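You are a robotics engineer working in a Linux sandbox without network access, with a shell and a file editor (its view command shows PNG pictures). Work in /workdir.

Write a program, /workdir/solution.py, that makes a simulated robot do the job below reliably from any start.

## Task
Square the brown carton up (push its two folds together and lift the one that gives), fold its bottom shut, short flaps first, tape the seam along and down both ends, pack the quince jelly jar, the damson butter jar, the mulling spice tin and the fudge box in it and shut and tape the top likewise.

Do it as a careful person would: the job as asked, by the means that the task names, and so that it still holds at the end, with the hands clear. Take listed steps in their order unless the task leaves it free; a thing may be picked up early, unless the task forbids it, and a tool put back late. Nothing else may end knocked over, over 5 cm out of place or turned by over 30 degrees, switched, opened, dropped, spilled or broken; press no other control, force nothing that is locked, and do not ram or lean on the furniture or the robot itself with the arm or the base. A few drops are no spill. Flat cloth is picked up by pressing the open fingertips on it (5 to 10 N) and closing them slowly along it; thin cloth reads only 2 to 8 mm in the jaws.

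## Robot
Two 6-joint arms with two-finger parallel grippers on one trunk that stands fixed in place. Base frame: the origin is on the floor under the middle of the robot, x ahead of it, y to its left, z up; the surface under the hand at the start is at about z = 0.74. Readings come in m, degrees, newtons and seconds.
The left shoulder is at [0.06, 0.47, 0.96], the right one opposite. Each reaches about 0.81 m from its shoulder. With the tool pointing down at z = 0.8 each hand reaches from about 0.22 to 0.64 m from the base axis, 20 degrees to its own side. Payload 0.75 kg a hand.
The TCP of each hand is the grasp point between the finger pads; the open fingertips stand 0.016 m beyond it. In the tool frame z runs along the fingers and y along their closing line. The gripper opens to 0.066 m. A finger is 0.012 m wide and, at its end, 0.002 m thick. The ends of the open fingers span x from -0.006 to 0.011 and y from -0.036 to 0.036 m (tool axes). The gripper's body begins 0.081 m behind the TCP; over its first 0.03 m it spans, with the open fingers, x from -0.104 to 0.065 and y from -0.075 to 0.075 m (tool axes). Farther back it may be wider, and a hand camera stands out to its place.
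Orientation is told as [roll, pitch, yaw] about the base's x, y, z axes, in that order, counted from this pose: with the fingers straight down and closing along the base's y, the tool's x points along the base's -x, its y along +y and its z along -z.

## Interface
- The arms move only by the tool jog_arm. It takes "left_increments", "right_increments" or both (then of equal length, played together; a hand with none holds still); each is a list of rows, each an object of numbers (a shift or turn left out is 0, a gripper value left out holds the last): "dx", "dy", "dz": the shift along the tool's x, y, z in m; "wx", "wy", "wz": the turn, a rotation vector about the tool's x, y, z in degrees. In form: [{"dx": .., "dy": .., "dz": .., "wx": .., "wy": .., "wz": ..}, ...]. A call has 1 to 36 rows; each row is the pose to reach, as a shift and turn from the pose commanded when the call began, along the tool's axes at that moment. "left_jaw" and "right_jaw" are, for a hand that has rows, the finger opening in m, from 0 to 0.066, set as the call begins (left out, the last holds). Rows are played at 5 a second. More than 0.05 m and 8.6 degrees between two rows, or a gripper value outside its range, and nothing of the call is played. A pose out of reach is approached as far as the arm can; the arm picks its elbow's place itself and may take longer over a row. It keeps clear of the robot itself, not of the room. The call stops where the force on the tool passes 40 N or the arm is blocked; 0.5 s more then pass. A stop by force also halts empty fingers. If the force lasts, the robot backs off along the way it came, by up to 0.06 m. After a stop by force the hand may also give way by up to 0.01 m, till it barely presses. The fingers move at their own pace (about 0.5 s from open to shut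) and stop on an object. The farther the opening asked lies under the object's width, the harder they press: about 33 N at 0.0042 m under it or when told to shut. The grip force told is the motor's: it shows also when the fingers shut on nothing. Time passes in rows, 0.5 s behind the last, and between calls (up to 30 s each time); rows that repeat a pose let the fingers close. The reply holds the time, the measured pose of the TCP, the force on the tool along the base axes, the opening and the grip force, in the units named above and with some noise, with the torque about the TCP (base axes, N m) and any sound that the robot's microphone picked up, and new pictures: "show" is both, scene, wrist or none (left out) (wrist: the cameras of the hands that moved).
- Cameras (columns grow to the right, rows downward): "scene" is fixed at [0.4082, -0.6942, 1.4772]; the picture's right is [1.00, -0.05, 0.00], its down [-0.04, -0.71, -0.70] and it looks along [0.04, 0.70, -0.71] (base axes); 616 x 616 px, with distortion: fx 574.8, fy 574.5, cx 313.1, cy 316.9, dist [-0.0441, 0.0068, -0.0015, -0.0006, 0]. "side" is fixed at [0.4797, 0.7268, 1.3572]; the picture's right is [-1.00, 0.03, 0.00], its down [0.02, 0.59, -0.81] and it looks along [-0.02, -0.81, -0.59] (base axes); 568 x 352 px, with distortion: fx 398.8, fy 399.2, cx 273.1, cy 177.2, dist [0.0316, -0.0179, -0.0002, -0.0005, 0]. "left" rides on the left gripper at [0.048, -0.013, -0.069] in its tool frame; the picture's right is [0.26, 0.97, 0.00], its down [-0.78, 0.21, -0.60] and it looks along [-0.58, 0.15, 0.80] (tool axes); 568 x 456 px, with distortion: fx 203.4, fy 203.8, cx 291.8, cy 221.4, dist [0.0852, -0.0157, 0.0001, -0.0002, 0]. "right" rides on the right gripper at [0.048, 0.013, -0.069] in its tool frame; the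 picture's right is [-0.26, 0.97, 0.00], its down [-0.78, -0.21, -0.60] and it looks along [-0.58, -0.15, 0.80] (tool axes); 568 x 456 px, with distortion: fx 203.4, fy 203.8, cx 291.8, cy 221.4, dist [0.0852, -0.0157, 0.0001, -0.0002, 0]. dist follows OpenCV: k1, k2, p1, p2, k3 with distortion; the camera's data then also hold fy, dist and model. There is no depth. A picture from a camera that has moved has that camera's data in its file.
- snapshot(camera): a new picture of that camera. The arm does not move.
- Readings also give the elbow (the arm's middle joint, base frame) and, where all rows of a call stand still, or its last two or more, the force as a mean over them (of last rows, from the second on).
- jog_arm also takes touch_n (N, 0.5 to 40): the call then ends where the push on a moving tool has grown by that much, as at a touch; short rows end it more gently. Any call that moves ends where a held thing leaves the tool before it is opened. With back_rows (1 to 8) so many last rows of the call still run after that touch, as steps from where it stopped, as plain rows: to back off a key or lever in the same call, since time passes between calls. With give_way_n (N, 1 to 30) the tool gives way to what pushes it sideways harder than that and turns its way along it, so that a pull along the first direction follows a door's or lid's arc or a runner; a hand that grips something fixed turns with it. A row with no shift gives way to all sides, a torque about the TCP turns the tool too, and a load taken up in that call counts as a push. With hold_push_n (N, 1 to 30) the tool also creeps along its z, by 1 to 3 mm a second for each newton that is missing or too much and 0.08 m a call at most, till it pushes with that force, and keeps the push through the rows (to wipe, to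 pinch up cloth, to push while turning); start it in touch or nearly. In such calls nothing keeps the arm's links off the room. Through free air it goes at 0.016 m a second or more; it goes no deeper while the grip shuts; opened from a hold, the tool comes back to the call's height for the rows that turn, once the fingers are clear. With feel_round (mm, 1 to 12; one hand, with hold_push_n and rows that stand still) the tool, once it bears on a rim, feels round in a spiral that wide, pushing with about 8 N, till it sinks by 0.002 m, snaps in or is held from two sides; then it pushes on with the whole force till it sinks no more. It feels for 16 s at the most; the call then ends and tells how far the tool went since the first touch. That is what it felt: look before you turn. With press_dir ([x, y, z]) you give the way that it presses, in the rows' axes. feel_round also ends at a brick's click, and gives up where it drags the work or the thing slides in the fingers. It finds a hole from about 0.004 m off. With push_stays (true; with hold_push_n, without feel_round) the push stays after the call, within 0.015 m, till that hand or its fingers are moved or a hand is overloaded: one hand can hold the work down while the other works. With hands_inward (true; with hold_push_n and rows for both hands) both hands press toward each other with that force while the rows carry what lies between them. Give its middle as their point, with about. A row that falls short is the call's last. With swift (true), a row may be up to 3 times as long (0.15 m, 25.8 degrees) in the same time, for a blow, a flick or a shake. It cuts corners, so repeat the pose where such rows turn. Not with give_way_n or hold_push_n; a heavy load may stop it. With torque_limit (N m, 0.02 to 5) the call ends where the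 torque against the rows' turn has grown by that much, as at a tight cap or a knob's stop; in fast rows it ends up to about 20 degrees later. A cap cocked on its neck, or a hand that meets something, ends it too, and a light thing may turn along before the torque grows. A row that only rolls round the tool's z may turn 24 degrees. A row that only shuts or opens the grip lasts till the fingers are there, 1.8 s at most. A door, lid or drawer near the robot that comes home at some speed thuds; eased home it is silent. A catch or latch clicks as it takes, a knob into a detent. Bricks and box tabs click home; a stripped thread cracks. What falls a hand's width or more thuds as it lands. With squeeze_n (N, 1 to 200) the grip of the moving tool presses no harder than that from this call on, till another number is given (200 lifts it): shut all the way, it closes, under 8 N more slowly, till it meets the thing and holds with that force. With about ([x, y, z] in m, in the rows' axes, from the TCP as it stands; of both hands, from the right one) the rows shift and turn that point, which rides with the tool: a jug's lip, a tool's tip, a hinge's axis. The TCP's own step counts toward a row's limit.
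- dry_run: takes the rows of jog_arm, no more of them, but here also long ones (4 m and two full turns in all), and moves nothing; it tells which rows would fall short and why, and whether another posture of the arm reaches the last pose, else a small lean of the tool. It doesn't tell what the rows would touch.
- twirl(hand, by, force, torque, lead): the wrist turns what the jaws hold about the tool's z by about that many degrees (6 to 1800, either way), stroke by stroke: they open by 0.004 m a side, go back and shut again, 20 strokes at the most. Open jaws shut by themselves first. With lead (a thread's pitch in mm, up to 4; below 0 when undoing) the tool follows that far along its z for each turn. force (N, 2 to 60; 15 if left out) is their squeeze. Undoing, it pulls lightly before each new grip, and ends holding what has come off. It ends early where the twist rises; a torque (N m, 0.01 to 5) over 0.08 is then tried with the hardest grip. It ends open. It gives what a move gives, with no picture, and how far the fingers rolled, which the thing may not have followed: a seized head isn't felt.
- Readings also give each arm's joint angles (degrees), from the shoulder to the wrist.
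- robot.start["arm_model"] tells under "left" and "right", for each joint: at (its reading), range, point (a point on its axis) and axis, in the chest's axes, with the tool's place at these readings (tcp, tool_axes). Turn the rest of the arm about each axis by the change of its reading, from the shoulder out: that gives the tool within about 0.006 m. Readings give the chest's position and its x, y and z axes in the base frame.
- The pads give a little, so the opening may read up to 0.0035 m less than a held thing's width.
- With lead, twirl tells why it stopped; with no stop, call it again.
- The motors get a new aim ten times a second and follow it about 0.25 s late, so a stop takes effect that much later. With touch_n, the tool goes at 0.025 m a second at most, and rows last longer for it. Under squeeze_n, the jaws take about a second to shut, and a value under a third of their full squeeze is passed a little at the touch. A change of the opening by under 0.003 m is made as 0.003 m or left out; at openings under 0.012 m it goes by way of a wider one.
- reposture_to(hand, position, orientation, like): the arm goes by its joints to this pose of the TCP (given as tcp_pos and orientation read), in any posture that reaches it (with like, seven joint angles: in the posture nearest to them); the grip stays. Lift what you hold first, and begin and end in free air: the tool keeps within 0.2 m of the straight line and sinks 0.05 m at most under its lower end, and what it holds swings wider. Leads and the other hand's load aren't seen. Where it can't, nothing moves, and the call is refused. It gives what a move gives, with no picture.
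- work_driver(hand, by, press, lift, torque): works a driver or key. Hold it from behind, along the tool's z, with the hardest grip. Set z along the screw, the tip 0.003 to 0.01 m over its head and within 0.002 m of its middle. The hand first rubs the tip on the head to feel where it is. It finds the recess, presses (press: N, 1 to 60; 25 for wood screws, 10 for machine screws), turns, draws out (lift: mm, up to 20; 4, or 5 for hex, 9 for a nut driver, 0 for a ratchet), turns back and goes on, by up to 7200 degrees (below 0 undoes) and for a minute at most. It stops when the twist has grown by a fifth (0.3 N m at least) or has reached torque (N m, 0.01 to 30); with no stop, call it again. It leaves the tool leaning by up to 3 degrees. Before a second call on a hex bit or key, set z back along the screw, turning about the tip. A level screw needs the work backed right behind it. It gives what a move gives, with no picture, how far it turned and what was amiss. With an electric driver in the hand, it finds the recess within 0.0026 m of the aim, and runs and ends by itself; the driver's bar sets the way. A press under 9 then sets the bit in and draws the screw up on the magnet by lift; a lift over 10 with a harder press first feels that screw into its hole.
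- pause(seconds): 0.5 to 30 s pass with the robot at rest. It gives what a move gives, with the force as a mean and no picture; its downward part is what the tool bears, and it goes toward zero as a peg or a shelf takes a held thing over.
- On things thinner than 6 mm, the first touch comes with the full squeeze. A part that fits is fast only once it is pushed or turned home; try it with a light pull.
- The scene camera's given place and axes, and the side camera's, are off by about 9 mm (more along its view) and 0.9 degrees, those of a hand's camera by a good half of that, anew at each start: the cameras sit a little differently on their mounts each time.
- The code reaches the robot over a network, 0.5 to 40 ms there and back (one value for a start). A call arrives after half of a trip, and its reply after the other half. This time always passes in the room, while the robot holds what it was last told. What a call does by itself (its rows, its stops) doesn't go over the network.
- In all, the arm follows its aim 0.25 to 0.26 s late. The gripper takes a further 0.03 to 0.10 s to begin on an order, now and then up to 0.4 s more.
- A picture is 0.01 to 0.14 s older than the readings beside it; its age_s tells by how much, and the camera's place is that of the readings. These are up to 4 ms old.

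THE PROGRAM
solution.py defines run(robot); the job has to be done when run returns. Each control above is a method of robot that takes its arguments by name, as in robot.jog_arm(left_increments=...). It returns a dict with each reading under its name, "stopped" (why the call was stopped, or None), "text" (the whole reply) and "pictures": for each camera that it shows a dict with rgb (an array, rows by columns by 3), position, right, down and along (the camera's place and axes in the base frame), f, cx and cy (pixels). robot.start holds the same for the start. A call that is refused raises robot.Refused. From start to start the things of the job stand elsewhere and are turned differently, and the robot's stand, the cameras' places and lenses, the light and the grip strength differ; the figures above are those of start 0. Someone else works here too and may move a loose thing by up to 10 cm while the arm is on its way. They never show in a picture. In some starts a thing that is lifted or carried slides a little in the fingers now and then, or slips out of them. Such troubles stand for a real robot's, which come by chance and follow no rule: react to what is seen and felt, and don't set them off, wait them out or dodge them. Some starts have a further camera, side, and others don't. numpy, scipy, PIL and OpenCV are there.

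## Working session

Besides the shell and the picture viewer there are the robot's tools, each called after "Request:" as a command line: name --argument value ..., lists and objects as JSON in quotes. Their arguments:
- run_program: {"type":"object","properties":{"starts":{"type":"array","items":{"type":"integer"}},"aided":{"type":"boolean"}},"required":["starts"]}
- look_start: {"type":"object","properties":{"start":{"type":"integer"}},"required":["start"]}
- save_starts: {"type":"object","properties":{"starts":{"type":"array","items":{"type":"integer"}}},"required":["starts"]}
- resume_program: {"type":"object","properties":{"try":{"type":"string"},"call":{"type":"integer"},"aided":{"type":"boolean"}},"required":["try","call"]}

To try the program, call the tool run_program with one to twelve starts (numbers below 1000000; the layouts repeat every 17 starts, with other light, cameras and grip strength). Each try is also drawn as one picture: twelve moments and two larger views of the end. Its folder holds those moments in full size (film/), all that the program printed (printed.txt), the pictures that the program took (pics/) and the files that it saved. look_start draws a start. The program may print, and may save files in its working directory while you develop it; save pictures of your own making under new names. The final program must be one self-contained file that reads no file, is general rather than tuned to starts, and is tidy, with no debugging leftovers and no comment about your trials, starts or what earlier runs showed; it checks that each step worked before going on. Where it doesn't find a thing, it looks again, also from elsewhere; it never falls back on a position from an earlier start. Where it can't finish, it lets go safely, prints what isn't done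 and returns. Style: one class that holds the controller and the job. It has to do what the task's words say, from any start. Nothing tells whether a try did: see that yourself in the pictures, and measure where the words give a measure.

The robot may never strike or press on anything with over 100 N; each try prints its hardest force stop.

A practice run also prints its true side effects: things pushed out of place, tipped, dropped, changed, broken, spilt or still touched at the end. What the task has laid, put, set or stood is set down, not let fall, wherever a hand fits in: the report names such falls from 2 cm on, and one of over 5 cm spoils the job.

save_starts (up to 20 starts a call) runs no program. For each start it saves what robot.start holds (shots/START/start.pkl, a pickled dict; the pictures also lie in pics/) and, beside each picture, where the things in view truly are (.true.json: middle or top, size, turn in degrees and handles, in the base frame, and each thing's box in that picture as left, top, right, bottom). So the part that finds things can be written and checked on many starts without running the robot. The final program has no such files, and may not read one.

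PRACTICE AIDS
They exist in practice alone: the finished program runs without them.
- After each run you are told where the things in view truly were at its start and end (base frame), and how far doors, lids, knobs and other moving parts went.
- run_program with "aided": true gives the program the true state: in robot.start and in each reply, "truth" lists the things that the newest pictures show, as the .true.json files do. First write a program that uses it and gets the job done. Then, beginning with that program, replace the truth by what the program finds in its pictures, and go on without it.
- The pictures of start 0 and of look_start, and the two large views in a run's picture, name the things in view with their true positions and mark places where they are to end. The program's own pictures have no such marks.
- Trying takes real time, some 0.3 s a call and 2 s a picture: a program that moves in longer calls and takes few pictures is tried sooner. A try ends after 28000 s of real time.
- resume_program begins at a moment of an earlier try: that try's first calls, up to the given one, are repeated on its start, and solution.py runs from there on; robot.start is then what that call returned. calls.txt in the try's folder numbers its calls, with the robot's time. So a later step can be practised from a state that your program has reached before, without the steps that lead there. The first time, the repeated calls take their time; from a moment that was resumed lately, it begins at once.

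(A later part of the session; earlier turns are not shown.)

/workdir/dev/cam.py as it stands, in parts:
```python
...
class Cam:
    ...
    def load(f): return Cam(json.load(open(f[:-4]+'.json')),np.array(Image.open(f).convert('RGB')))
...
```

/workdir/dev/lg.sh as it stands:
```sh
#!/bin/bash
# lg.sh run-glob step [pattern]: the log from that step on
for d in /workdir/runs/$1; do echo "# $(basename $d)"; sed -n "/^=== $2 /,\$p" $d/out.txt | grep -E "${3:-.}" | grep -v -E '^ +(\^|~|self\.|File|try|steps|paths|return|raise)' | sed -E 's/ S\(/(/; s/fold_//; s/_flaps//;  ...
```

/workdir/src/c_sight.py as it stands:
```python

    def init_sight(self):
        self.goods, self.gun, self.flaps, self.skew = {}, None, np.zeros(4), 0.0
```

View /tmp/m.png

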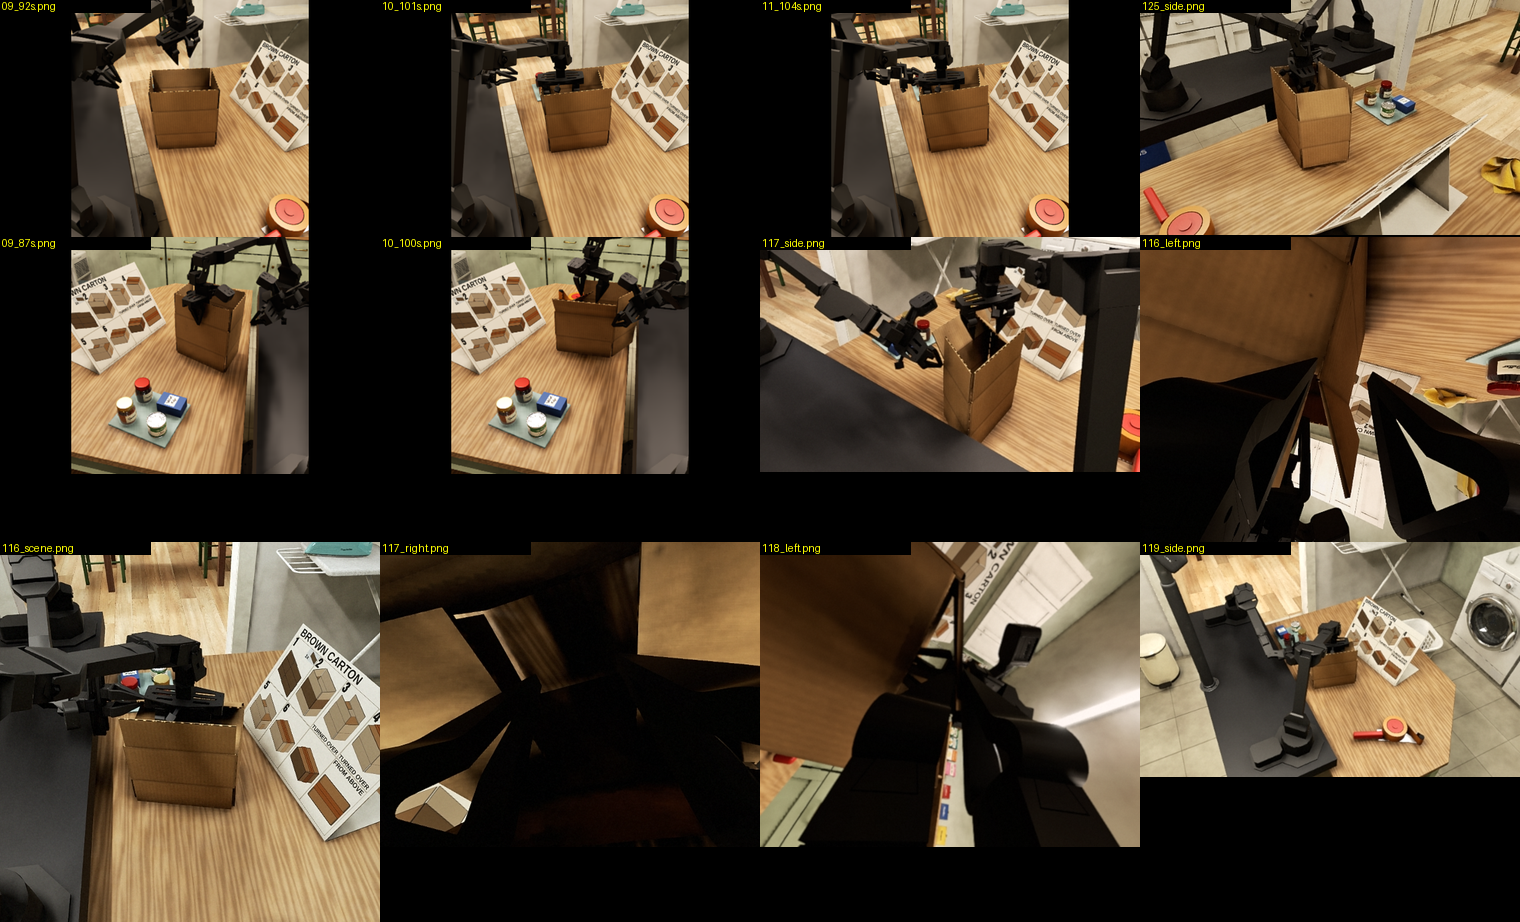

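```bash
cd /workdir; W=150 dev/lg.sh "057_start10" 1 | grep -v push_folds | tail -22;  W=130 dev/lg.sh "057_start4" 1 | grep -E "raise_walls|square_up:38[34]|centre" | cut -c1-140 | head -24; python3 - <<'E'
import pickle,glob
for d in sorted(glob.glob('/workdir/runs/057*')):
    L=pickle.load(open(d+'/log.pkl','rb'))
    print(d[-7:],[(l['at'][0][:3],l['at'][1],round(l['L'][h+'_grip_width']*1000,1),l['L'][h+'_grasp_force']) for l in L if 'at' in l for h,n in (('right',471),('left',489),('left',539)) if l['at'][1]==n])
E
```

```text
[20] centre_carton:373 C(402,-201,742) y-89 t0 th2 |r e=[6 -1 8] F=[-11 -10 15] w=66
[21] centre_carton:375 C(401,-201,742) y-89 t0 th2 |r e=[-1 -1 -2] F=[0 2 -9] w=66
[49] raise_walls:452 C(407,-199,746) y-86 t1 th73 |l e=[2 3 -4] F=[10 -12 -9] w=0 |r e=[-1 -3 1] F=[1 -3 -6] w=0
[50] raise_walls:452 C(381,-230,750) y-87 t7 th87 |l e=[7 6 -4] F=[10 -8 -7] w=0 |r e=[3 -8 2] F=[-2 -8 0] w=0
[51] raise_walls:452 C(343,-221,760) y-82 t9 th118 |l e=[8 7 -6] F=[9 -4 -10] w=0 |r e=[6 -11 0] F=[-8 -16 3] w=0
[52] raise_walls:454 C(345,-222,763) y-83 t11 th124 |l e=[14 9 -1] F=[7 6 -8] w=0 |r e=[13 -15 4] F=[-6 -20 10] w=0
[53] raise_walls:459 C(327,-228,761) y-85 t10 th55 |l e=[1 1 0] F=[-6 11 6] w=0 |r e=[-4 1 0] F=[-12 2 -1] w=0
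[54] square_up:383 C(329,-226,742) y-85 t0 th54 |l e=[0 1 -5] F=[5 -6 -7] w=0 |r e=[-2 -2 -1] F=[0 0 -8] w=0
[55] square_up:384 C(329,-226,742) y-85 t0 th54 |l e=[0 -1 -1] F=[6 -13 0] w=0 |r e=[2 0 -1] F=[10 0 4] w=0
=== 2 stand it bottom up call=59 W=185
[60] stand_up:467 |r e=[-1 3 -2] F=[-1 12 0] w=66
[65] stand_up:469 C(329,-226,742) y-85 t0 th54 |r e=[0 3 1] F=[0 3 7] w=66
[66] stand_up:470 C(329,-226,742) y-85 t0 th54 |r e=[-23 0 3] F=[-2 -6 8] w=66
[67] stand_up:471 C(329,-225,749) y-86 t4 th54 |r e=[-22 1 3] F=[-3 -4 9] w=3
[68] stand_up:472 C(298,-244,814) y-86 t23 th66 |r e=[1 -2 -1] F=[-3 4 -11] w=3
[69] stand_up:480(277,-59,952) A-29 t95 sk30 N0 R1 |l e=[-1 0 -2] F=[3 12 -1] w=0 |r e=[2 -6 -5] F=[19 13 16] w=3
[70] stand_up:483(276,-58,952) A-29 t96 sk31 N0 R1 |r e=[-6 -2 6] F=[20 17 22] w=4
[71] stand_up:484(276,-58,952) A-29 t96 sk31 N0 R1 |r e=[-6 -1 12] F=[18 16 26] w=4
[73] stand_up:484(276,-56,953) A-29 t96 sk30 N0 R1 |l e=[-1 -2 4] F=[1 8 -5] w=0
[73] stand_up:484(276,-56,953) A-29 t96 sk30 N0 R1 |r e=[0 0 0] F=[4 4 3] w=4
=== FAILED recent call last):
RuntimeError: the right arm was blocked
[13] centre_carton:370 C(370,-40,742) y-90 t0 th2 |r e=[0 0 3] F=[-11 -11 0] w=66
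[14] centre_carton:371 C(370,-40,742) y-90 t0 th2 |r e=[-1 2 2] F=[3 4 5] w=66
[15] centre_carton:372 C(370,-40,742) y-90 t0 th2 |r e=[-1 1 0] F=[1 2 6] w=66
[16] centre_carton:372 C(371,-39,742) y-90 t0 th2 |r e=[-1 2 3] F=[2 2 8] w=66
[17] centre_carton:372 C(371,-39,742) y-90 t0 th2 |r e=[-1 2 7] F=[-4 -6 16] w=66
[18] centre_carton:373 C(399,-51,742) y-88 t0 th2 |r e=[-2 10 10] F=[-14 -5 13] w=66
[19] centre_carton:375 C(400,-56,742) y-88 t0 th2 |r e=[1 1 -5] F=[-1 0 -9] w=66
[44] raise_walls:452 C(404,-58,742) y-87 t0 th70 |l e=[3 4 -4] F=[11 -7 -10] w=0 |r e=[1 -3 4] F=[-13 -10 0] w=0
[45] raise_walls:452 C(401,-82,747) y-86 t3 th90 |l e=[2 1 -1] F=[3 -3 3] w=0 |r e=[0 -4 0] F=[-11 -9 2] w=0
[46] raise_walls:452 C(412,-42,804) y-82 t26 th70 |l e=[9 15 -12] F=[5 10 -6] w=0 |r e=[13 -19 2] F=[-10 -26 8] w=0
[47] raise_walls:454 C(415,-34,800) y-81 t26 th72 |l e=[10 19 -15] F=[6 16 -10] w=0 |r e=[18 -26 5] F=[-9 -34 12] w=0
[48] raise_walls:459 C(398,-75,742) y-86 t0 th34 |l e=[0 1 -3] F=[-6 5 1] w=0 |r e=[0 2 -1] F=[15 5 -5] w=0
[49] square_up:383 C(398,-75,742) y-86 t0 th34 |l e=[-3 1 -5] F=[9 -9 -9] w=0 |r e=[2 -1 -4] F=[0 0 -9] w=0
[50] square_up:384 C(398,-75,742) y-86 t0 th34 |l e=[0 -2 -4] F=[11 -11 4] w=0 |r e=[1 -1 -2] F=[11 4 5] w=0
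[70] raise_walls:452 C(401,-78,742) y-82 t0 th69 |l e=[-1 0 -3] F=[9 -10 -11] w=0 |r e=[0 -3 -1] F=[-3 -4 -7] w=0
[71] raise_walls:452 C(402,-80,747) y-80 t3 th89 |l e=[2 1 0] F=[4 -4 0] w=0 |r e=[1 -2 1] F=[-13 -8 0] w=0
[72] raise_walls:452 C(411,-43,804) y-81 t26 th72 |l e=[7 13 -9] F=[4 10 -7] w=0 |r e=[12 -16 2] F=[-9 -25 8] w=0
[73] raise_walls:454 C(414,-37,799) y-81 t25 th74 |l e=[10 16 -12] F=[3 16 -7] w=0 |r e=[16 -24 3] F=[-8 -34 10] w=0
[74] raise_walls:459 C(401,-73,742) y-83 t0 th36 |l e=[2 0 -2] F=[-5 6 4] w=0 |r e=[0 2 -3] F=[14 4 -5] w=0
[75] square_up:383 C(401,-73,742) y-83 t0 th36 |l e=[1 -3 -3] F=[9 -9 -9] w=0 |r e=[-1 0 -3] F=[0 2 -9] w=0
[76] square_up:384 C(401,-73,742) y-83 t0 th36 |l e=[0 0 -3] F=[11 -14 5] w=0 |r e=[3 -1 0] F=[11 3 6] w=0
[97] raise_walls:452 C(406,-78,742) y-81 t0 th71 |l e=[0 0 -1] F=[10 -9 -8] w=0 |r e=[1 -2 -2] F=[-1 -3 -6] w=0
[98] raise_walls:452 C(407,-84,744) y-80 t1 th86 |l e=[0 1 0] F=[4 -6 -2] w=0 |r e=[0 -4 -1] F=[-11 -9 0] w=0
[99] raise_walls:452 C(398,-49,803) y-82 t34 th59 |l e=[4 6 -3] F=[5 2 -5] w=0 |r e=[12 -13 6] F=[-8 -22 9] w=0
_start0 [('sta', 471, 2.6, 32.6), ('sta', 489, 0.0, 25.6), ('twi', 539, 2.6, 33.1)]
_start1 [('sta', 471, 2.6, 33.0), ('sta', 489, 0.0, 25.6), ('twi', 539, 2.4, 33.3)]
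start10 [('sta', 471, 3.3, 20.8)]
start11 [('sta', 471, 2.3, 32.7), ('sta', 489, 0.0, 25.4), ('twi', 539, 0.0, 24.3)]
start12 [('sta', 471, 2.9, 25.0), ('sta', 489, 0.0, 17.7), ('twi', 539, 0.0, 17.8)]
start14 [('sta', 471, 3.2, 30.2), ('sta', 489, 0.0, 21.5), ('twi', 539, 0.0, 23.7)]
start15 [('sta', 471, 2.8, 25.9), ('sta', 489, 0.0, 19.1)]
_start2 [('sta', 471, 2.7, 28.6), ('sta', 489, 0.0, 22.6), ('twi', 539, 2.5, 28.6)]
_start4 []
_start5 [('sta', 471, 3.1, 21.2), ('sta', 489, 0.0, 14.6)]
_start6 [('sta', 471, 2.7, 32.3), ('sta', 489, 0.0, 25.0), ('twi', 539, 2.7, 33.2)]
_start7 [('sta', 471, 2.5, 25.2), ('sta', 489, 0.0, 18.2), ('twi', 539, 2.7, 25.1)]
```

```bash
cd /workdir; for s in 0 1 2 5 6 7 11 12 14 15; do echo -n "$s: "; W=200 dev/lg.sh "057_start$s" 1 | sed -n '1,/^=== 2 /p' | grep -E "raise_walls|push_folds:42[0-9]" | sed -E 's/.*(raise_walls|push_folds):([0-9]+) C\([0-9]+,(-?[0-9]+),([0-9]+)\) y(-?[0-9]+) (t[0-9]+ th[0-9]+).*/\2 \6/' | paste -sd','; done; W=200 dev/lg.sh "057_start1" 1 | grep raise_walls;  W=200 dev/lg.sh "057_start15" 1 | grep raise_walls; cd runs; python3 ../dev/mont.py n=4 w=380 $(ls 057_start12/pics/*.png | tail -8)
```

```text
0: 422 t0 th32,452 t0 th72,452 t2 th90,452 t1 th119,454 t1 th124,454 t1 th130,454 t1 th133,454 t1 th135,454 t1 th135,459 t0 th65
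1: 422 t12 th2,425 t0 th2,426 t0 th2,422 t0 th31,452 t0 th69,452 t2 th90,452 t0 th122,454 t0 th127,454 t0 th132,454 t1 th135,454 t1 th135,459 t0 th80
2: 422 t0 th30,452 t0 th70,452 t2 th91,452 t0 th120,454 t0 th126,454 t0 th132,454 t1 th135,454 t0 th135,454 t0 th135,459 t0 th83
5: 422 t0 th32,452 t0 th69,452 t3 th93,452 t0 th120,454 t0 th126,454 t0 th131,454 t1 th135,454 t1 th135,454 t1 th135,459 t0 th83
6: 422 t0 th30,452 t0 th70,452 t2 th88,452 t0 th118,454 t0 th124,454 t0 th128,454 t1 th133,454 t1 th135,459 t0 th66
7: 422 t0 th29,452 t0 th68,452 t3 th90,452 t0 th123,454 t0 th128,454 t1 th133,454 t1 th135,454 t1 th135,459 t0 th81
11: 422 t0 th29,452 t0 th67,452 t3 th87,452 t0 th118,454 t0 th123,454 t0 th128,454 t1 th133,454 t1 th135,459 t0 th78
12: 422 t11 th2,425 t0 th2,426 t0 th2,422 t0 th32,452 t1 th69,452 t2 th86,452 t0 th112,454 t0 th119,454 t0 th124,454 t0 th128,454 t1 th134,454 t1 th135,459 t0 th78
14: 422 t0 th32,452 t0 th71,452 t2 th92,452 t0 th121,454 t0 th127,454 t0 th132,454 t1 th135,454 t1 th135,459 t0 th80
15: 422 t0 th30,452 t1 th70,452 t2 th89,452 t7 th116,454 t8 th119,459 t0 th57
[63] raise_walls:452 C(426,-142,742) y-88 t0 th69 |l e=[5 5 -2] F=[14 -11 -6] w=0 |r e=[3 -5 4] F=[-1 -6 0] w=0
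[64] raise_walls:452 C(420,-146,746) y-86 t2 th90 |l e=[2 4 -6] F=[11 -8 -10] w=0 |r e=[3 -1 7] F=[-10 -7 11] w=0
[65] raise_walls:452 C(421,-155,742) y-86 t0 th122 |l e=[0 2 -7] F=[10 -9 -12] w=0 |r e=[2 -1 1] F=[-9 -8 2] w=0
[66] raise_walls:454 C(421,-156,742) y-86 t0 th127 |l e=[0 2 -7] F=[10 -10 -13] w=0 |r e=[1 -3 1] F=[-10 -9 1] w=0
[67] raise_walls:454 C(423,-155,742) y-87 t0 th132 |l e=[-1 3 -9] F=[11 -10 -13] w=0 |r e=[1 -3 0] F=[-11 -9 2] w=0
[68] raise_walls:454 C(425,-154,743) y-88 t1 th135 |l e=[1 5 -9] F=[9 -6 -13] w=0 |r e=[5 -5 3] F=[-10 -14 6] w=0
[69] raise_walls:454 C(426,-151,743) y-88 t1 th135 |l e=[2 8 -11] F=[7 0 -14] w=0 |r e=[11 -10 9] F=[-9 -19 12] w=0
[70] raise_walls:459 C(419,-158,742) y-89 t0 th80 |l e=[1 1 -2] F=[-9 8 5] w=0 |r e=[0 0 -1] F=[14 1 -4] w=0
[46] raise_walls:452 C(403,-91,744) y-86 t1 th70 |l e=[2 3 -3] F=[7 -8 -9] w=0 |r e=[1 -3 -2] F=[-4 -4 -6] w=0
[47] raise_walls:452 C(397,-95,748) y-86 t2 th89 |l e=[0 2 -3] F=[6 -6 -4] w=0 |r e=[1 -2 0] F=[-11 -8 0] w=0
[48] raise_walls:452 C(391,-80,755) y-87 t7 th116 |l e=[3 4 -4] F=[6 -2 -10] w=0 |r e=[6 -7 3] F=[-9 -15 5] w=0
[49] raise_walls:454 C(392,-80,756) y-88 t8 th119 |l e=[5 7 -5] F=[5 7 -11] w=0 |r e=[12 -13 8] F=[-8 -21 11] w=0
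[50] raise_walls:459 C(391,-89,742) y-85 t0 th57 |l e=[1 0 1] F=[-4 4 3] w=0 |r e=[0 1 -2] F=[13 4 -6] w=0
8
```

View /tmp/m.png

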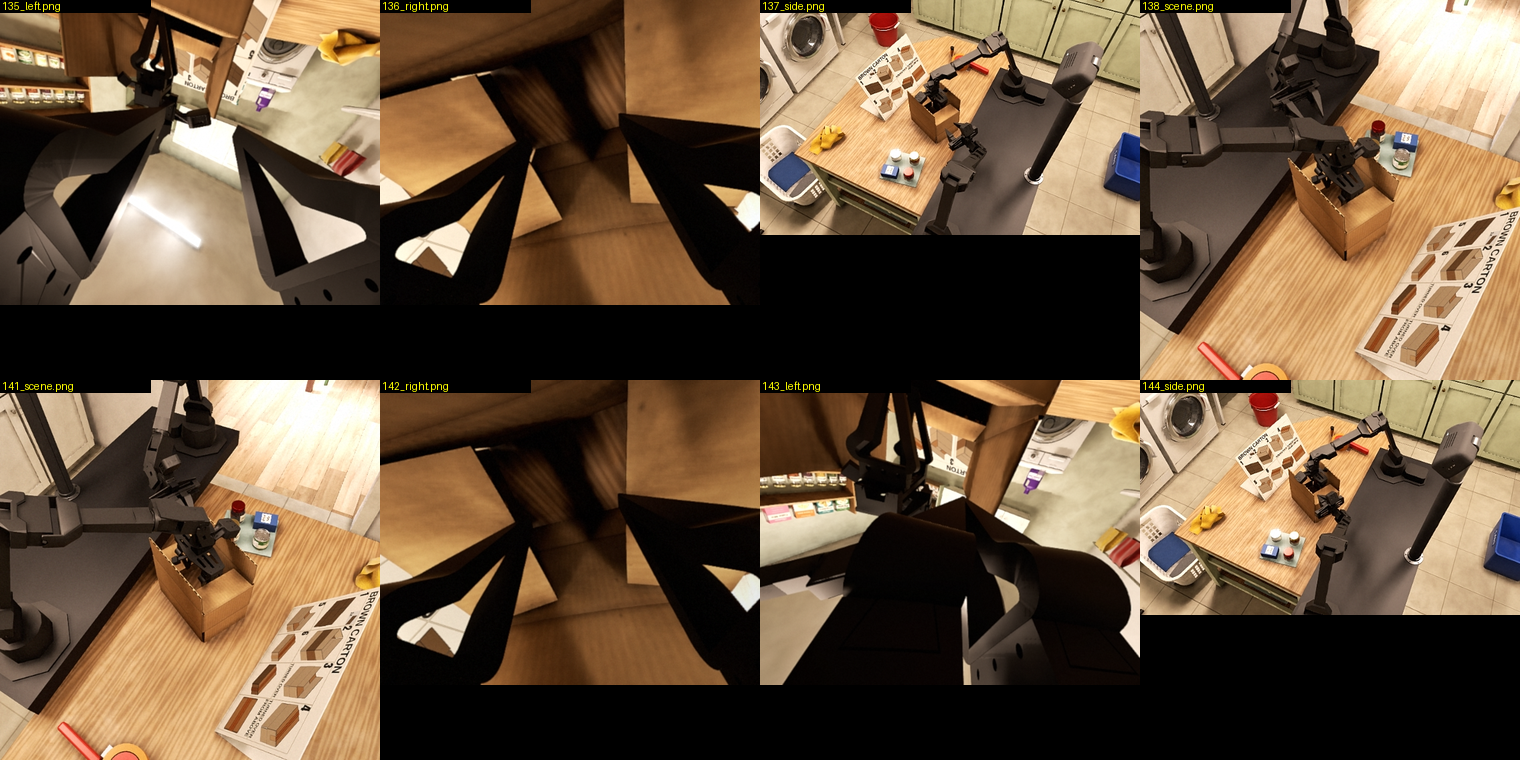

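```bash
cd /workdir/src; ls -la; cat build.sh; cat a_math.py
```

```text
total 112
drwxr-xr-x 2 agent agent  4096 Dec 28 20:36 .
drwxr-xr-x 9 agent agent  4096 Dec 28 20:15 ..
-rw-r--r-- 1 agent agent  5512 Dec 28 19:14 a_math.py
-rw-r--r-- 1 agent agent  8999 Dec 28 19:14 b_motion.py
-rw-r--r-- 1 agent agent   231 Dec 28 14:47 build.sh
-rw-r--r-- 1 agent agent   108 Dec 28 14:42 c_sight.py
-rw-r--r-- 1 agent agent 31552 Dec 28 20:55 d_job.py
-rw-r--r-- 1 agent agent  7081 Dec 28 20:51 fake2.py
-rw-r--r-- 1 agent agent   384 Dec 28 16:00 guns.json
-rw-r--r-- 1 agent agent   829 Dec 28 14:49 t1.py
-rw-r--r-- 1 agent agent   899 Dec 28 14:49 t2.py
-rw-r--r-- 1 agent agent 10039 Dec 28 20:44 w_dev.py
-rw-r--r-- 1 agent agent  1516 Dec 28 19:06 x_flip.py
-rw-r--r-- 1 agent agent  2192 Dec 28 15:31 x_pop.py
-rw-r--r-- 1 agent agent   856 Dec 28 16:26 x_sh.py
#!/bin/bash
cd /workdir/src; cat a_math.py b_motion.py c_sight.py d_job.py ${W:-w_dev.py} > /workdir/solution.py
[ -n "$LAST" ] && sed -i "s/^LAST = .*/LAST = $LAST/" /workdir/solution.py
python3 -m py_compile /workdir/solution.py
"""Erects a flat carton, tapes its bottom, packs four goods in it and tapes its top.

A pose is a pair (point between the fingertips, tool axes). The standing carton's own
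coordinates are a along the seam, b to the left of it and h up from the rim.
"""
import cv2
import numpy as np
from scipy.spatial.transform import Rotation

HANDS = ('left', 'right')
TABLE = 0.74

# Arms
SHOULDER = {'left': np.array([0.06, 0.47, 0.96]), 'right': np.array([0.06, -0.47, 0.96])}
JOINT_SIGN = {'left': np.array([-1, 1, 1, -1, 1, -1]), 'right': np.ones(6)}
JOINT_RANGE = np.array([[-175, 175], [-104, 70], [2, 178], [-175, 175], [-105, 126], [-175, 175]])
UPPER_ARM, ELBOW_OFFSET, FOREARM, WRIST_TO_TIP, TCP_TO_TIP = 0.3, 0.05955, 0.3, 0.2157, 0.016
TOOL_DOWN = np.diag([-1.0, 1.0, -1.0])
OPEN = 0.066

# Carton, between the middles of its walls
HALF_LONG, HALF_WIDE, WALL, FLAP = 0.1118, 0.0767, 0.101, 0.076
RIM_UPSIDE_DOWN, RIM_UPRIGHT, FLOOR = TABLE + 0.176, TABLE + 0.105, TABLE + 0.008
FAR, LEFT, NEAR, RIGHT = range(4)

# Goods: width in the jaws and height
GOODS = {'fudge box': (0.052, 0.036), 'spice tin': (0.052, 0.05),
         'quince jar': (0.054, 0.072), 'damson jar': (0.054, 0.072)}
BOARD = TABLE + 0.008

# Tape gun: u runs from the handle to the head, v across it, w up as it lies
GUN_MIDDLE_HEIGHT = TABLE + 0.029
GUN_GRIP = np.array([-0.05, -0.0165, -0.006])
GUN_ROLLER = np.array([0.1415, -0.05, 0.0])
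GUN_DROOP = 48
GUN_WEIGHT_CENTRE = np.array([0.06, -0.02, 0.04])


def vec(*values):
    return np.array(values, float)


def cos(angle):
    return np.cos(np.radians(angle))


def sin(angle):
    return np.sin(np.radians(angle))


def rot_x(angle):
    return np.array([[1, 0, 0], [0, cos(angle), -sin(angle)], [0, sin(angle), cos(angle)]])


def rot_y(angle):
    return np.array([[cos(angle), 0, sin(angle)], [0, 1, 0], [-sin(angle), 0, cos(angle)]])


def rot_z(angle):
    return np.array([[cos(angle), -sin(angle), 0], [sin(angle), cos(angle), 0], [0, 0, 1]])


def from_rotvec(turn):
    return Rotation.from_rotvec(turn, degrees=True).as_matrix()


def to_rotvec(axes):
    return Rotation.from_matrix(axes).as_rotvec(degrees=True)


def aim(azimuth, tilt, spin=0):
    """Tool axes with the fingers tilted from straight down toward an azimuth, spun about themselves."""
    return rot_z(azimuth) @ rot_y(180 - tilt) @ rot_z(spin)


def lean(azimuth, tilt, axes):
    """The tool axes with the fingertips swung toward an azimuth."""
    return rot_z(azimuth) @ rot_y(-tilt) @ rot_z(-azimuth) @ axes


def raised(pose, height):
    return pose[0] + vec(0, 0, height), pose[1]


def sweep(first, last, step=10):
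    return np.linspace(first, last, int(np.ceil(abs(last - first) / step)) + 1)


def arm_chain(hand, joints):
    """The elbow, the wrist, the fingertip pose and the six joint axes."""
    q = joints * JOINT_SIGN[hand]
    waist = rot_z(q[0])
    elbow = SHOULDER[hand] + waist @ rot_y(q[1]) @ vec(ELBOW_OFFSET, 0, UPPER_ARM)
    forearm = waist @ rot_y(q[1] + q[2])
    wrist = elbow + FOREARM * forearm[:, 2]
    rolled = forearm @ rot_z(q[3])
    tool = rolled @ rot_y(q[4]) @ rot_z(q[5])
    axes = np.array([vec(0, 0, 1), waist[:, 1], waist[:, 1], forearm[:, 2], rolled[:, 1], tool[:, 2]])
    return elbow, wrist, (wrist + WRIST_TO_TIP * tool[:, 2], tool), axes * JOINT_SIGN[hand][:, None]


def forward(hand, joints):
    return arm_chain(hand, joints)[2]


def inverse(hand, pose, near=None):
    """Joint angles for a pose, nearest to `near` or else with the wrist bent down; None out of reach."""
    wrist = pose[0] - WRIST_TO_TIP * pose[1][:, 2] - SHOULDER[hand]
    out, reach = np.hypot(wrist[0], wrist[1]), np.linalg.norm(wrist)
    upper, offset = np.hypot(ELBOW_OFFSET, UPPER_ARM), np.arctan2(ELBOW_OFFSET, UPPER_ARM)
    if not 0.05 < reach < upper + FOREARM:
        return None
    lift = np.arccos((upper ** 2 + reach ** 2 - FOREARM ** 2) / (2 * upper * reach))
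    bend = np.arccos((upper ** 2 + FOREARM ** 2 - reach ** 2) / (2 * upper * FOREARM))
    arm = np.degrees([np.arctan2(wrist[1], wrist[0]), np.arctan2(out, wrist[2]) - lift - offset,
                      np.pi - bend + offset])
    m = (rot_z(arm[0]) @ rot_y(arm[1] + arm[2])).T @ pose[1]
    options = [np.r_[arm, np.degrees([np.arctan2(s * m[1, 2], s * m[0, 2]), s * np.arccos(np.clip(m[2, 2], -1, 1)),
                                      np.arctan2(s * m[2, 1], -s * m[2, 0])])] * JOINT_SIGN[hand] for s in (1, -1)]
    joints = options[0] if near is None else min(options, key=lambda q: np.abs(q - near).sum())
    return joints if np.all((joints > JOINT_RANGE[:, 0]) & (joints < JOINT_RANGE[:, 1])) else None


def friction_lag(hand, joints, sense, with_gun):
    """How far each joint trails its command after turning in the given sense (-1 to 1)."""
    elbow, wrist, (point, tool), axes = arm_chain(hand, joints)
    levers = point + tool @ GUN_WEIGHT_CENTRE - np.array([SHOULDER[hand], SHOULDER[hand], elbow, wrist, wrist, wrist])
    sag = np.sum(axes * np.cross(levers, vec(0, 0, -9.81)), axis=1) * vec(0, 0.15 - 0.1 * sense[1], 0.04, 0.65, 0.35, 1.0)
    elbow, wrist = elbow - SHOULDER[hand], wrist - SHOULDER[hand]
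    outward = vec(wrist[0], wrist[1], 0) / np.hypot(wrist[0], wrist[1])
    load = 9.81 * (0.775 * elbow + 1.275 * wrist + 0.063 * tool[:, 2]) @ outward
    rising = vec(-0.12, -0.55 + 0.12 * load, 0, -0.2, -0.22, -0.2)
    falling = vec(0.12, 0.4 + 0.25 * load, 0.8, 0.2, 0.22, 0.2)
    return (rising + falling) / 2 + (rising - falling) / 2 * sense + with_gun * sag
```

```bash
cd /workdir/src; cat b_motion.py c_sight.py
```

```text
class CartonPacker:
    """The controller of both arms, the eyes and the job."""

    def __init__(self, robot):
        self.robot = robot
        self.reading = robot.start
        self.joints = {hand: self.read_joints(hand) for hand in HANDS}
        self.goal = {hand: self.pose(hand) for hand in HANDS}
        self.sent = dict(self.goal)
        self.sense = {hand: np.zeros(6) for hand in HANDS}
        self.held = {hand: None for hand in HANDS}
        self.gun_lifted = False
        self.sounds = []
        self.init_sight()

    # ---------------------------------------------------------------- moving

    def call(self, control, **arguments):
        reply = getattr(self.robot, control)(**arguments)
        self.reading = {**self.reading, 'stopped': None, **reply}
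        for line in reply.get('text', '').splitlines():
            if line.startswith('heard:'):
                self.sounds += [sound.strip() for sound in line[6:].split(',')]
        return reply

    def read_pose(self, hand):
        axes = Rotation.from_euler('xyz', self.reading[hand + '_orientation'], degrees=True).as_matrix() @ TOOL_DOWN
        return np.array(self.reading[hand + '_tcp_pos']) + TCP_TO_TIP * axes[:, 2], axes

    def read_joints(self, hand):
        return np.delete(np.array(self.reading[hand + '_joint angles'], float), 2)

    def pose(self, hand):
        return self.read_pose(hand)

    def lag(self, hand):
        """How far the fingertips are held off their goal."""
        return self.pose(hand)[0] - self.goal[hand][0]

    def width(self, hand):
        return self.reading[hand + '_grip_width']

    def reach(self, hand, pose, near):
        joints = inverse(hand, pose, near)
        if joints is None:
            raise RuntimeError(f'a place is out of the {hand} arm\'s reach')
        return joints

    def straight_path(self, hand, poses, step):
        path, (point, axes) = [], self.goal[hand]
        for end_point, end_axes in poses:
            turn = to_rotvec(axes.T @ end_axes)
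            count = max(1, int(np.ceil(max(np.linalg.norm(end_point - point) / step, np.linalg.norm(turn) / 6.2))))
            path += [(point + (end_point - point) * part, axes @ from_rotvec(turn * part))
                     for part in np.arange(1, count + 1) / count]
            point, axes = end_point, end_axes
        return path

    def swinging_path(self, hand, poses, step):
        """Straight lines for the fingertips on which the tool turns evenly by the joints, for long ways."""
        path, point, joints, parts = [], self.goal[hand][0], self.joints[hand], np.linspace(0, 1, 31)
        for pose in poses:
            change, shift = self.reach(hand, pose, None) - joints, pose[0] - point
            samples = [forward(hand, joints + change * part)[1] for part in parts]
            rows = np.cumsum([0] + [max(np.linalg.norm(shift) / 30 / step, np.abs(change).max() / 30 / 12,
                                        np.linalg.norm(to_rotvec(a.T @ b)) / 6.5) for a, b in zip(samples, samples[1:])])
            count = max(1, int(np.ceil(rows[-1])))
            path += [(point + shift * part, forward(hand, joints + change * part)[1])
                     for part in np.interp(np.arange(1, count + 1) / count * rows[-1], rows, parts)]
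            point, joints = pose[0], joints + change
        return path

    def commands(self, hand, path):
        """For each pose of a path: the pose to send, the joint angles and their sense of turning."""
        joints, sense, result = self.joints[hand], self.sense[hand], []
        for pose in path:
            following = self.reach(hand, pose, joints)
            sense = np.clip(sense + (following - joints) / 0.25, -1, 1)
            joints = following
            result.append((forward(hand, joints - friction_lag(hand, joints, sense, self.gun_lifted and hand == 'right')), joints, sense))
        return result

    def row(self, hand, pose):
        point, axes = self.sent[hand]
        shift = axes.T @ (pose[0] - point - TCP_TO_TIP * (pose[1][:, 2] - axes[:, 2]))
        return dict(zip(('dx', 'dy', 'dz', 'wx', 'wy', 'wz'), map(float, [*shift, *to_rotvec(axes.T @ pose[1])])))

    def plan(self, targets, step, hold, swing):
        """Paths of equal length for the hands and their commands, in rows that are short enough."""
        draw = self.swinging_path if swing else self.straight_path
        paths = {hand: draw(hand, poses if isinstance(poses, list) else [poses], step) for hand, poses in targets.items()}
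        count = max(map(len, paths.values())) + hold
        paths = {hand: path + path[-1:] * (count - len(path)) for hand, path in paths.items()}
        planned = {hand: self.commands(hand, path) for hand, path in paths.items()}
        longest = max(np.linalg.norm(np.diff([self.sent[hand][0]] + [command[0][0] for command in commands], axis=0), axis=1).max()
                      for hand, commands in planned.items())
        return self.plan(targets, 0.75 * step, hold, swing) if longest > 0.046 and step > 0.008 else (paths, planned, count)

    def move(self, step=0.028, hold=0, swing=False, left=None, right=None, **orders):
        """Takes the hands through a pose or a list of poses."""
        targets = {hand: poses for hand, poses in zip(HANDS, (left, right)) if poses is not None}
        paths, planned, count = self.plan(targets, step, hold, swing)
        done = 0
        while done < count:
            rows = {hand + '_increments': [self.row(hand, command[0]) for command in commands[done:done + 36]]
                    for hand, commands in planned.items()}
            stop = self.call('jog_arm', **rows, **orders).get('stopped')
            if stop:
                self.after_stop(stop, [hand for hand in HANDS if hand not in paths])
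                done = min(done + int(stop.split('row ')[1].split()[0]), count - 1)
                return self.move(step, **{hand: path[done:] for hand, path in paths.items()})
            done = min(done + 36, count)
            for hand, path in paths.items():
                self.sent[hand], self.joints[hand], self.sense[hand] = planned[hand][done - 1]
                self.goal[hand] = path[done - 1]

    def after_stop(self, stop, idle):
        """A stop slackens both arms: an idle one presses again. Only letting go of a flap is no trouble."""
        goals = dict(self.goal)
        for hand in HANDS:
            self.sent[hand], self.goal[hand] = self.read_pose(hand), self.pose(hand)
            self.joints[hand] = self.read_joints(hand)
        culprit = 'left' if 'left hand' in stop else 'right'
        for hand in idle:
            if hand != culprit:
                self.move(**{hand: goals[hand]})
        if 'held thing left' not in stop:
            raise RuntimeError(f'the {culprit} arm was blocked')
        if self.held[culprit]:
            name, self.held[culprit], self.gun_lifted = self.held[culprit], None, False
            raise RuntimeError(f'the {name} slipped out of the fingers')

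    def repose(self, hand, pose):
        """Goes to a pose from any posture, which also tells exactly what the arm is commanded."""
        self.joints[hand] = self.reach(hand, pose, None)
        point, axes = self.sent[hand] = self.commands(hand, [pose])[0][0]
        self.goal[hand] = pose
        self.call('reposture_to', hand=hand, position=(point - TCP_TO_TIP * axes[:, 2]).tolist(),
                  orientation=Rotation.from_matrix(axes @ TOOL_DOWN).as_euler('xyz', degrees=True).tolist(),
                  like=np.insert(self.joints[hand], 2, 0).tolist())

    def grip(self, hand, opening, hold=2, **options):
        self.move(hold=hold, **{hand: self.goal[hand], hand + '_jaw': opening}, **options)

    def take(self, hand, name, least, most, **options):
        """Shuts the jaws and checks that something of the right width is in them."""
        self.grip(hand, 0.0, **options)
        if not least < self.width(hand) < most:
            raise RuntimeError(f'the {name} is not in the jaws')
        self.held[hand] = name

    def release(self, hand, opening, **options):
        self.held[hand] = None
        self.grip(hand, opening, **options)

    def feel(self, steps, tries):
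        """Steps each hand by its given shift until it no longer follows."""
        ways = {hand: shift / np.linalg.norm(shift) for hand, shift in steps.items()}
        history = {hand: [] for hand in steps}
        for _ in range(tries):
            for hand, way in list(ways.items()):
                history[hand].append((-self.lag(hand) @ way, -way @ self.reading[hand + '_wrist_force']))
                lag, force = history[hand][-1] - np.min(history[hand][-4:], axis=0)
                if lag > 0.006 or (lag > 0.0025 and force > 9 and history[hand][-1][1] > 14):
                    del ways[hand]
            if not ways:
                return True
            self.move(**{hand: (self.goal[hand][0] + steps[hand], self.goal[hand][1]) for hand in ways})
        return False

    def init_sight(self):
        self.goods, self.gun, self.flaps, self.skew = {}, None, np.zeros(4), 0.0
```

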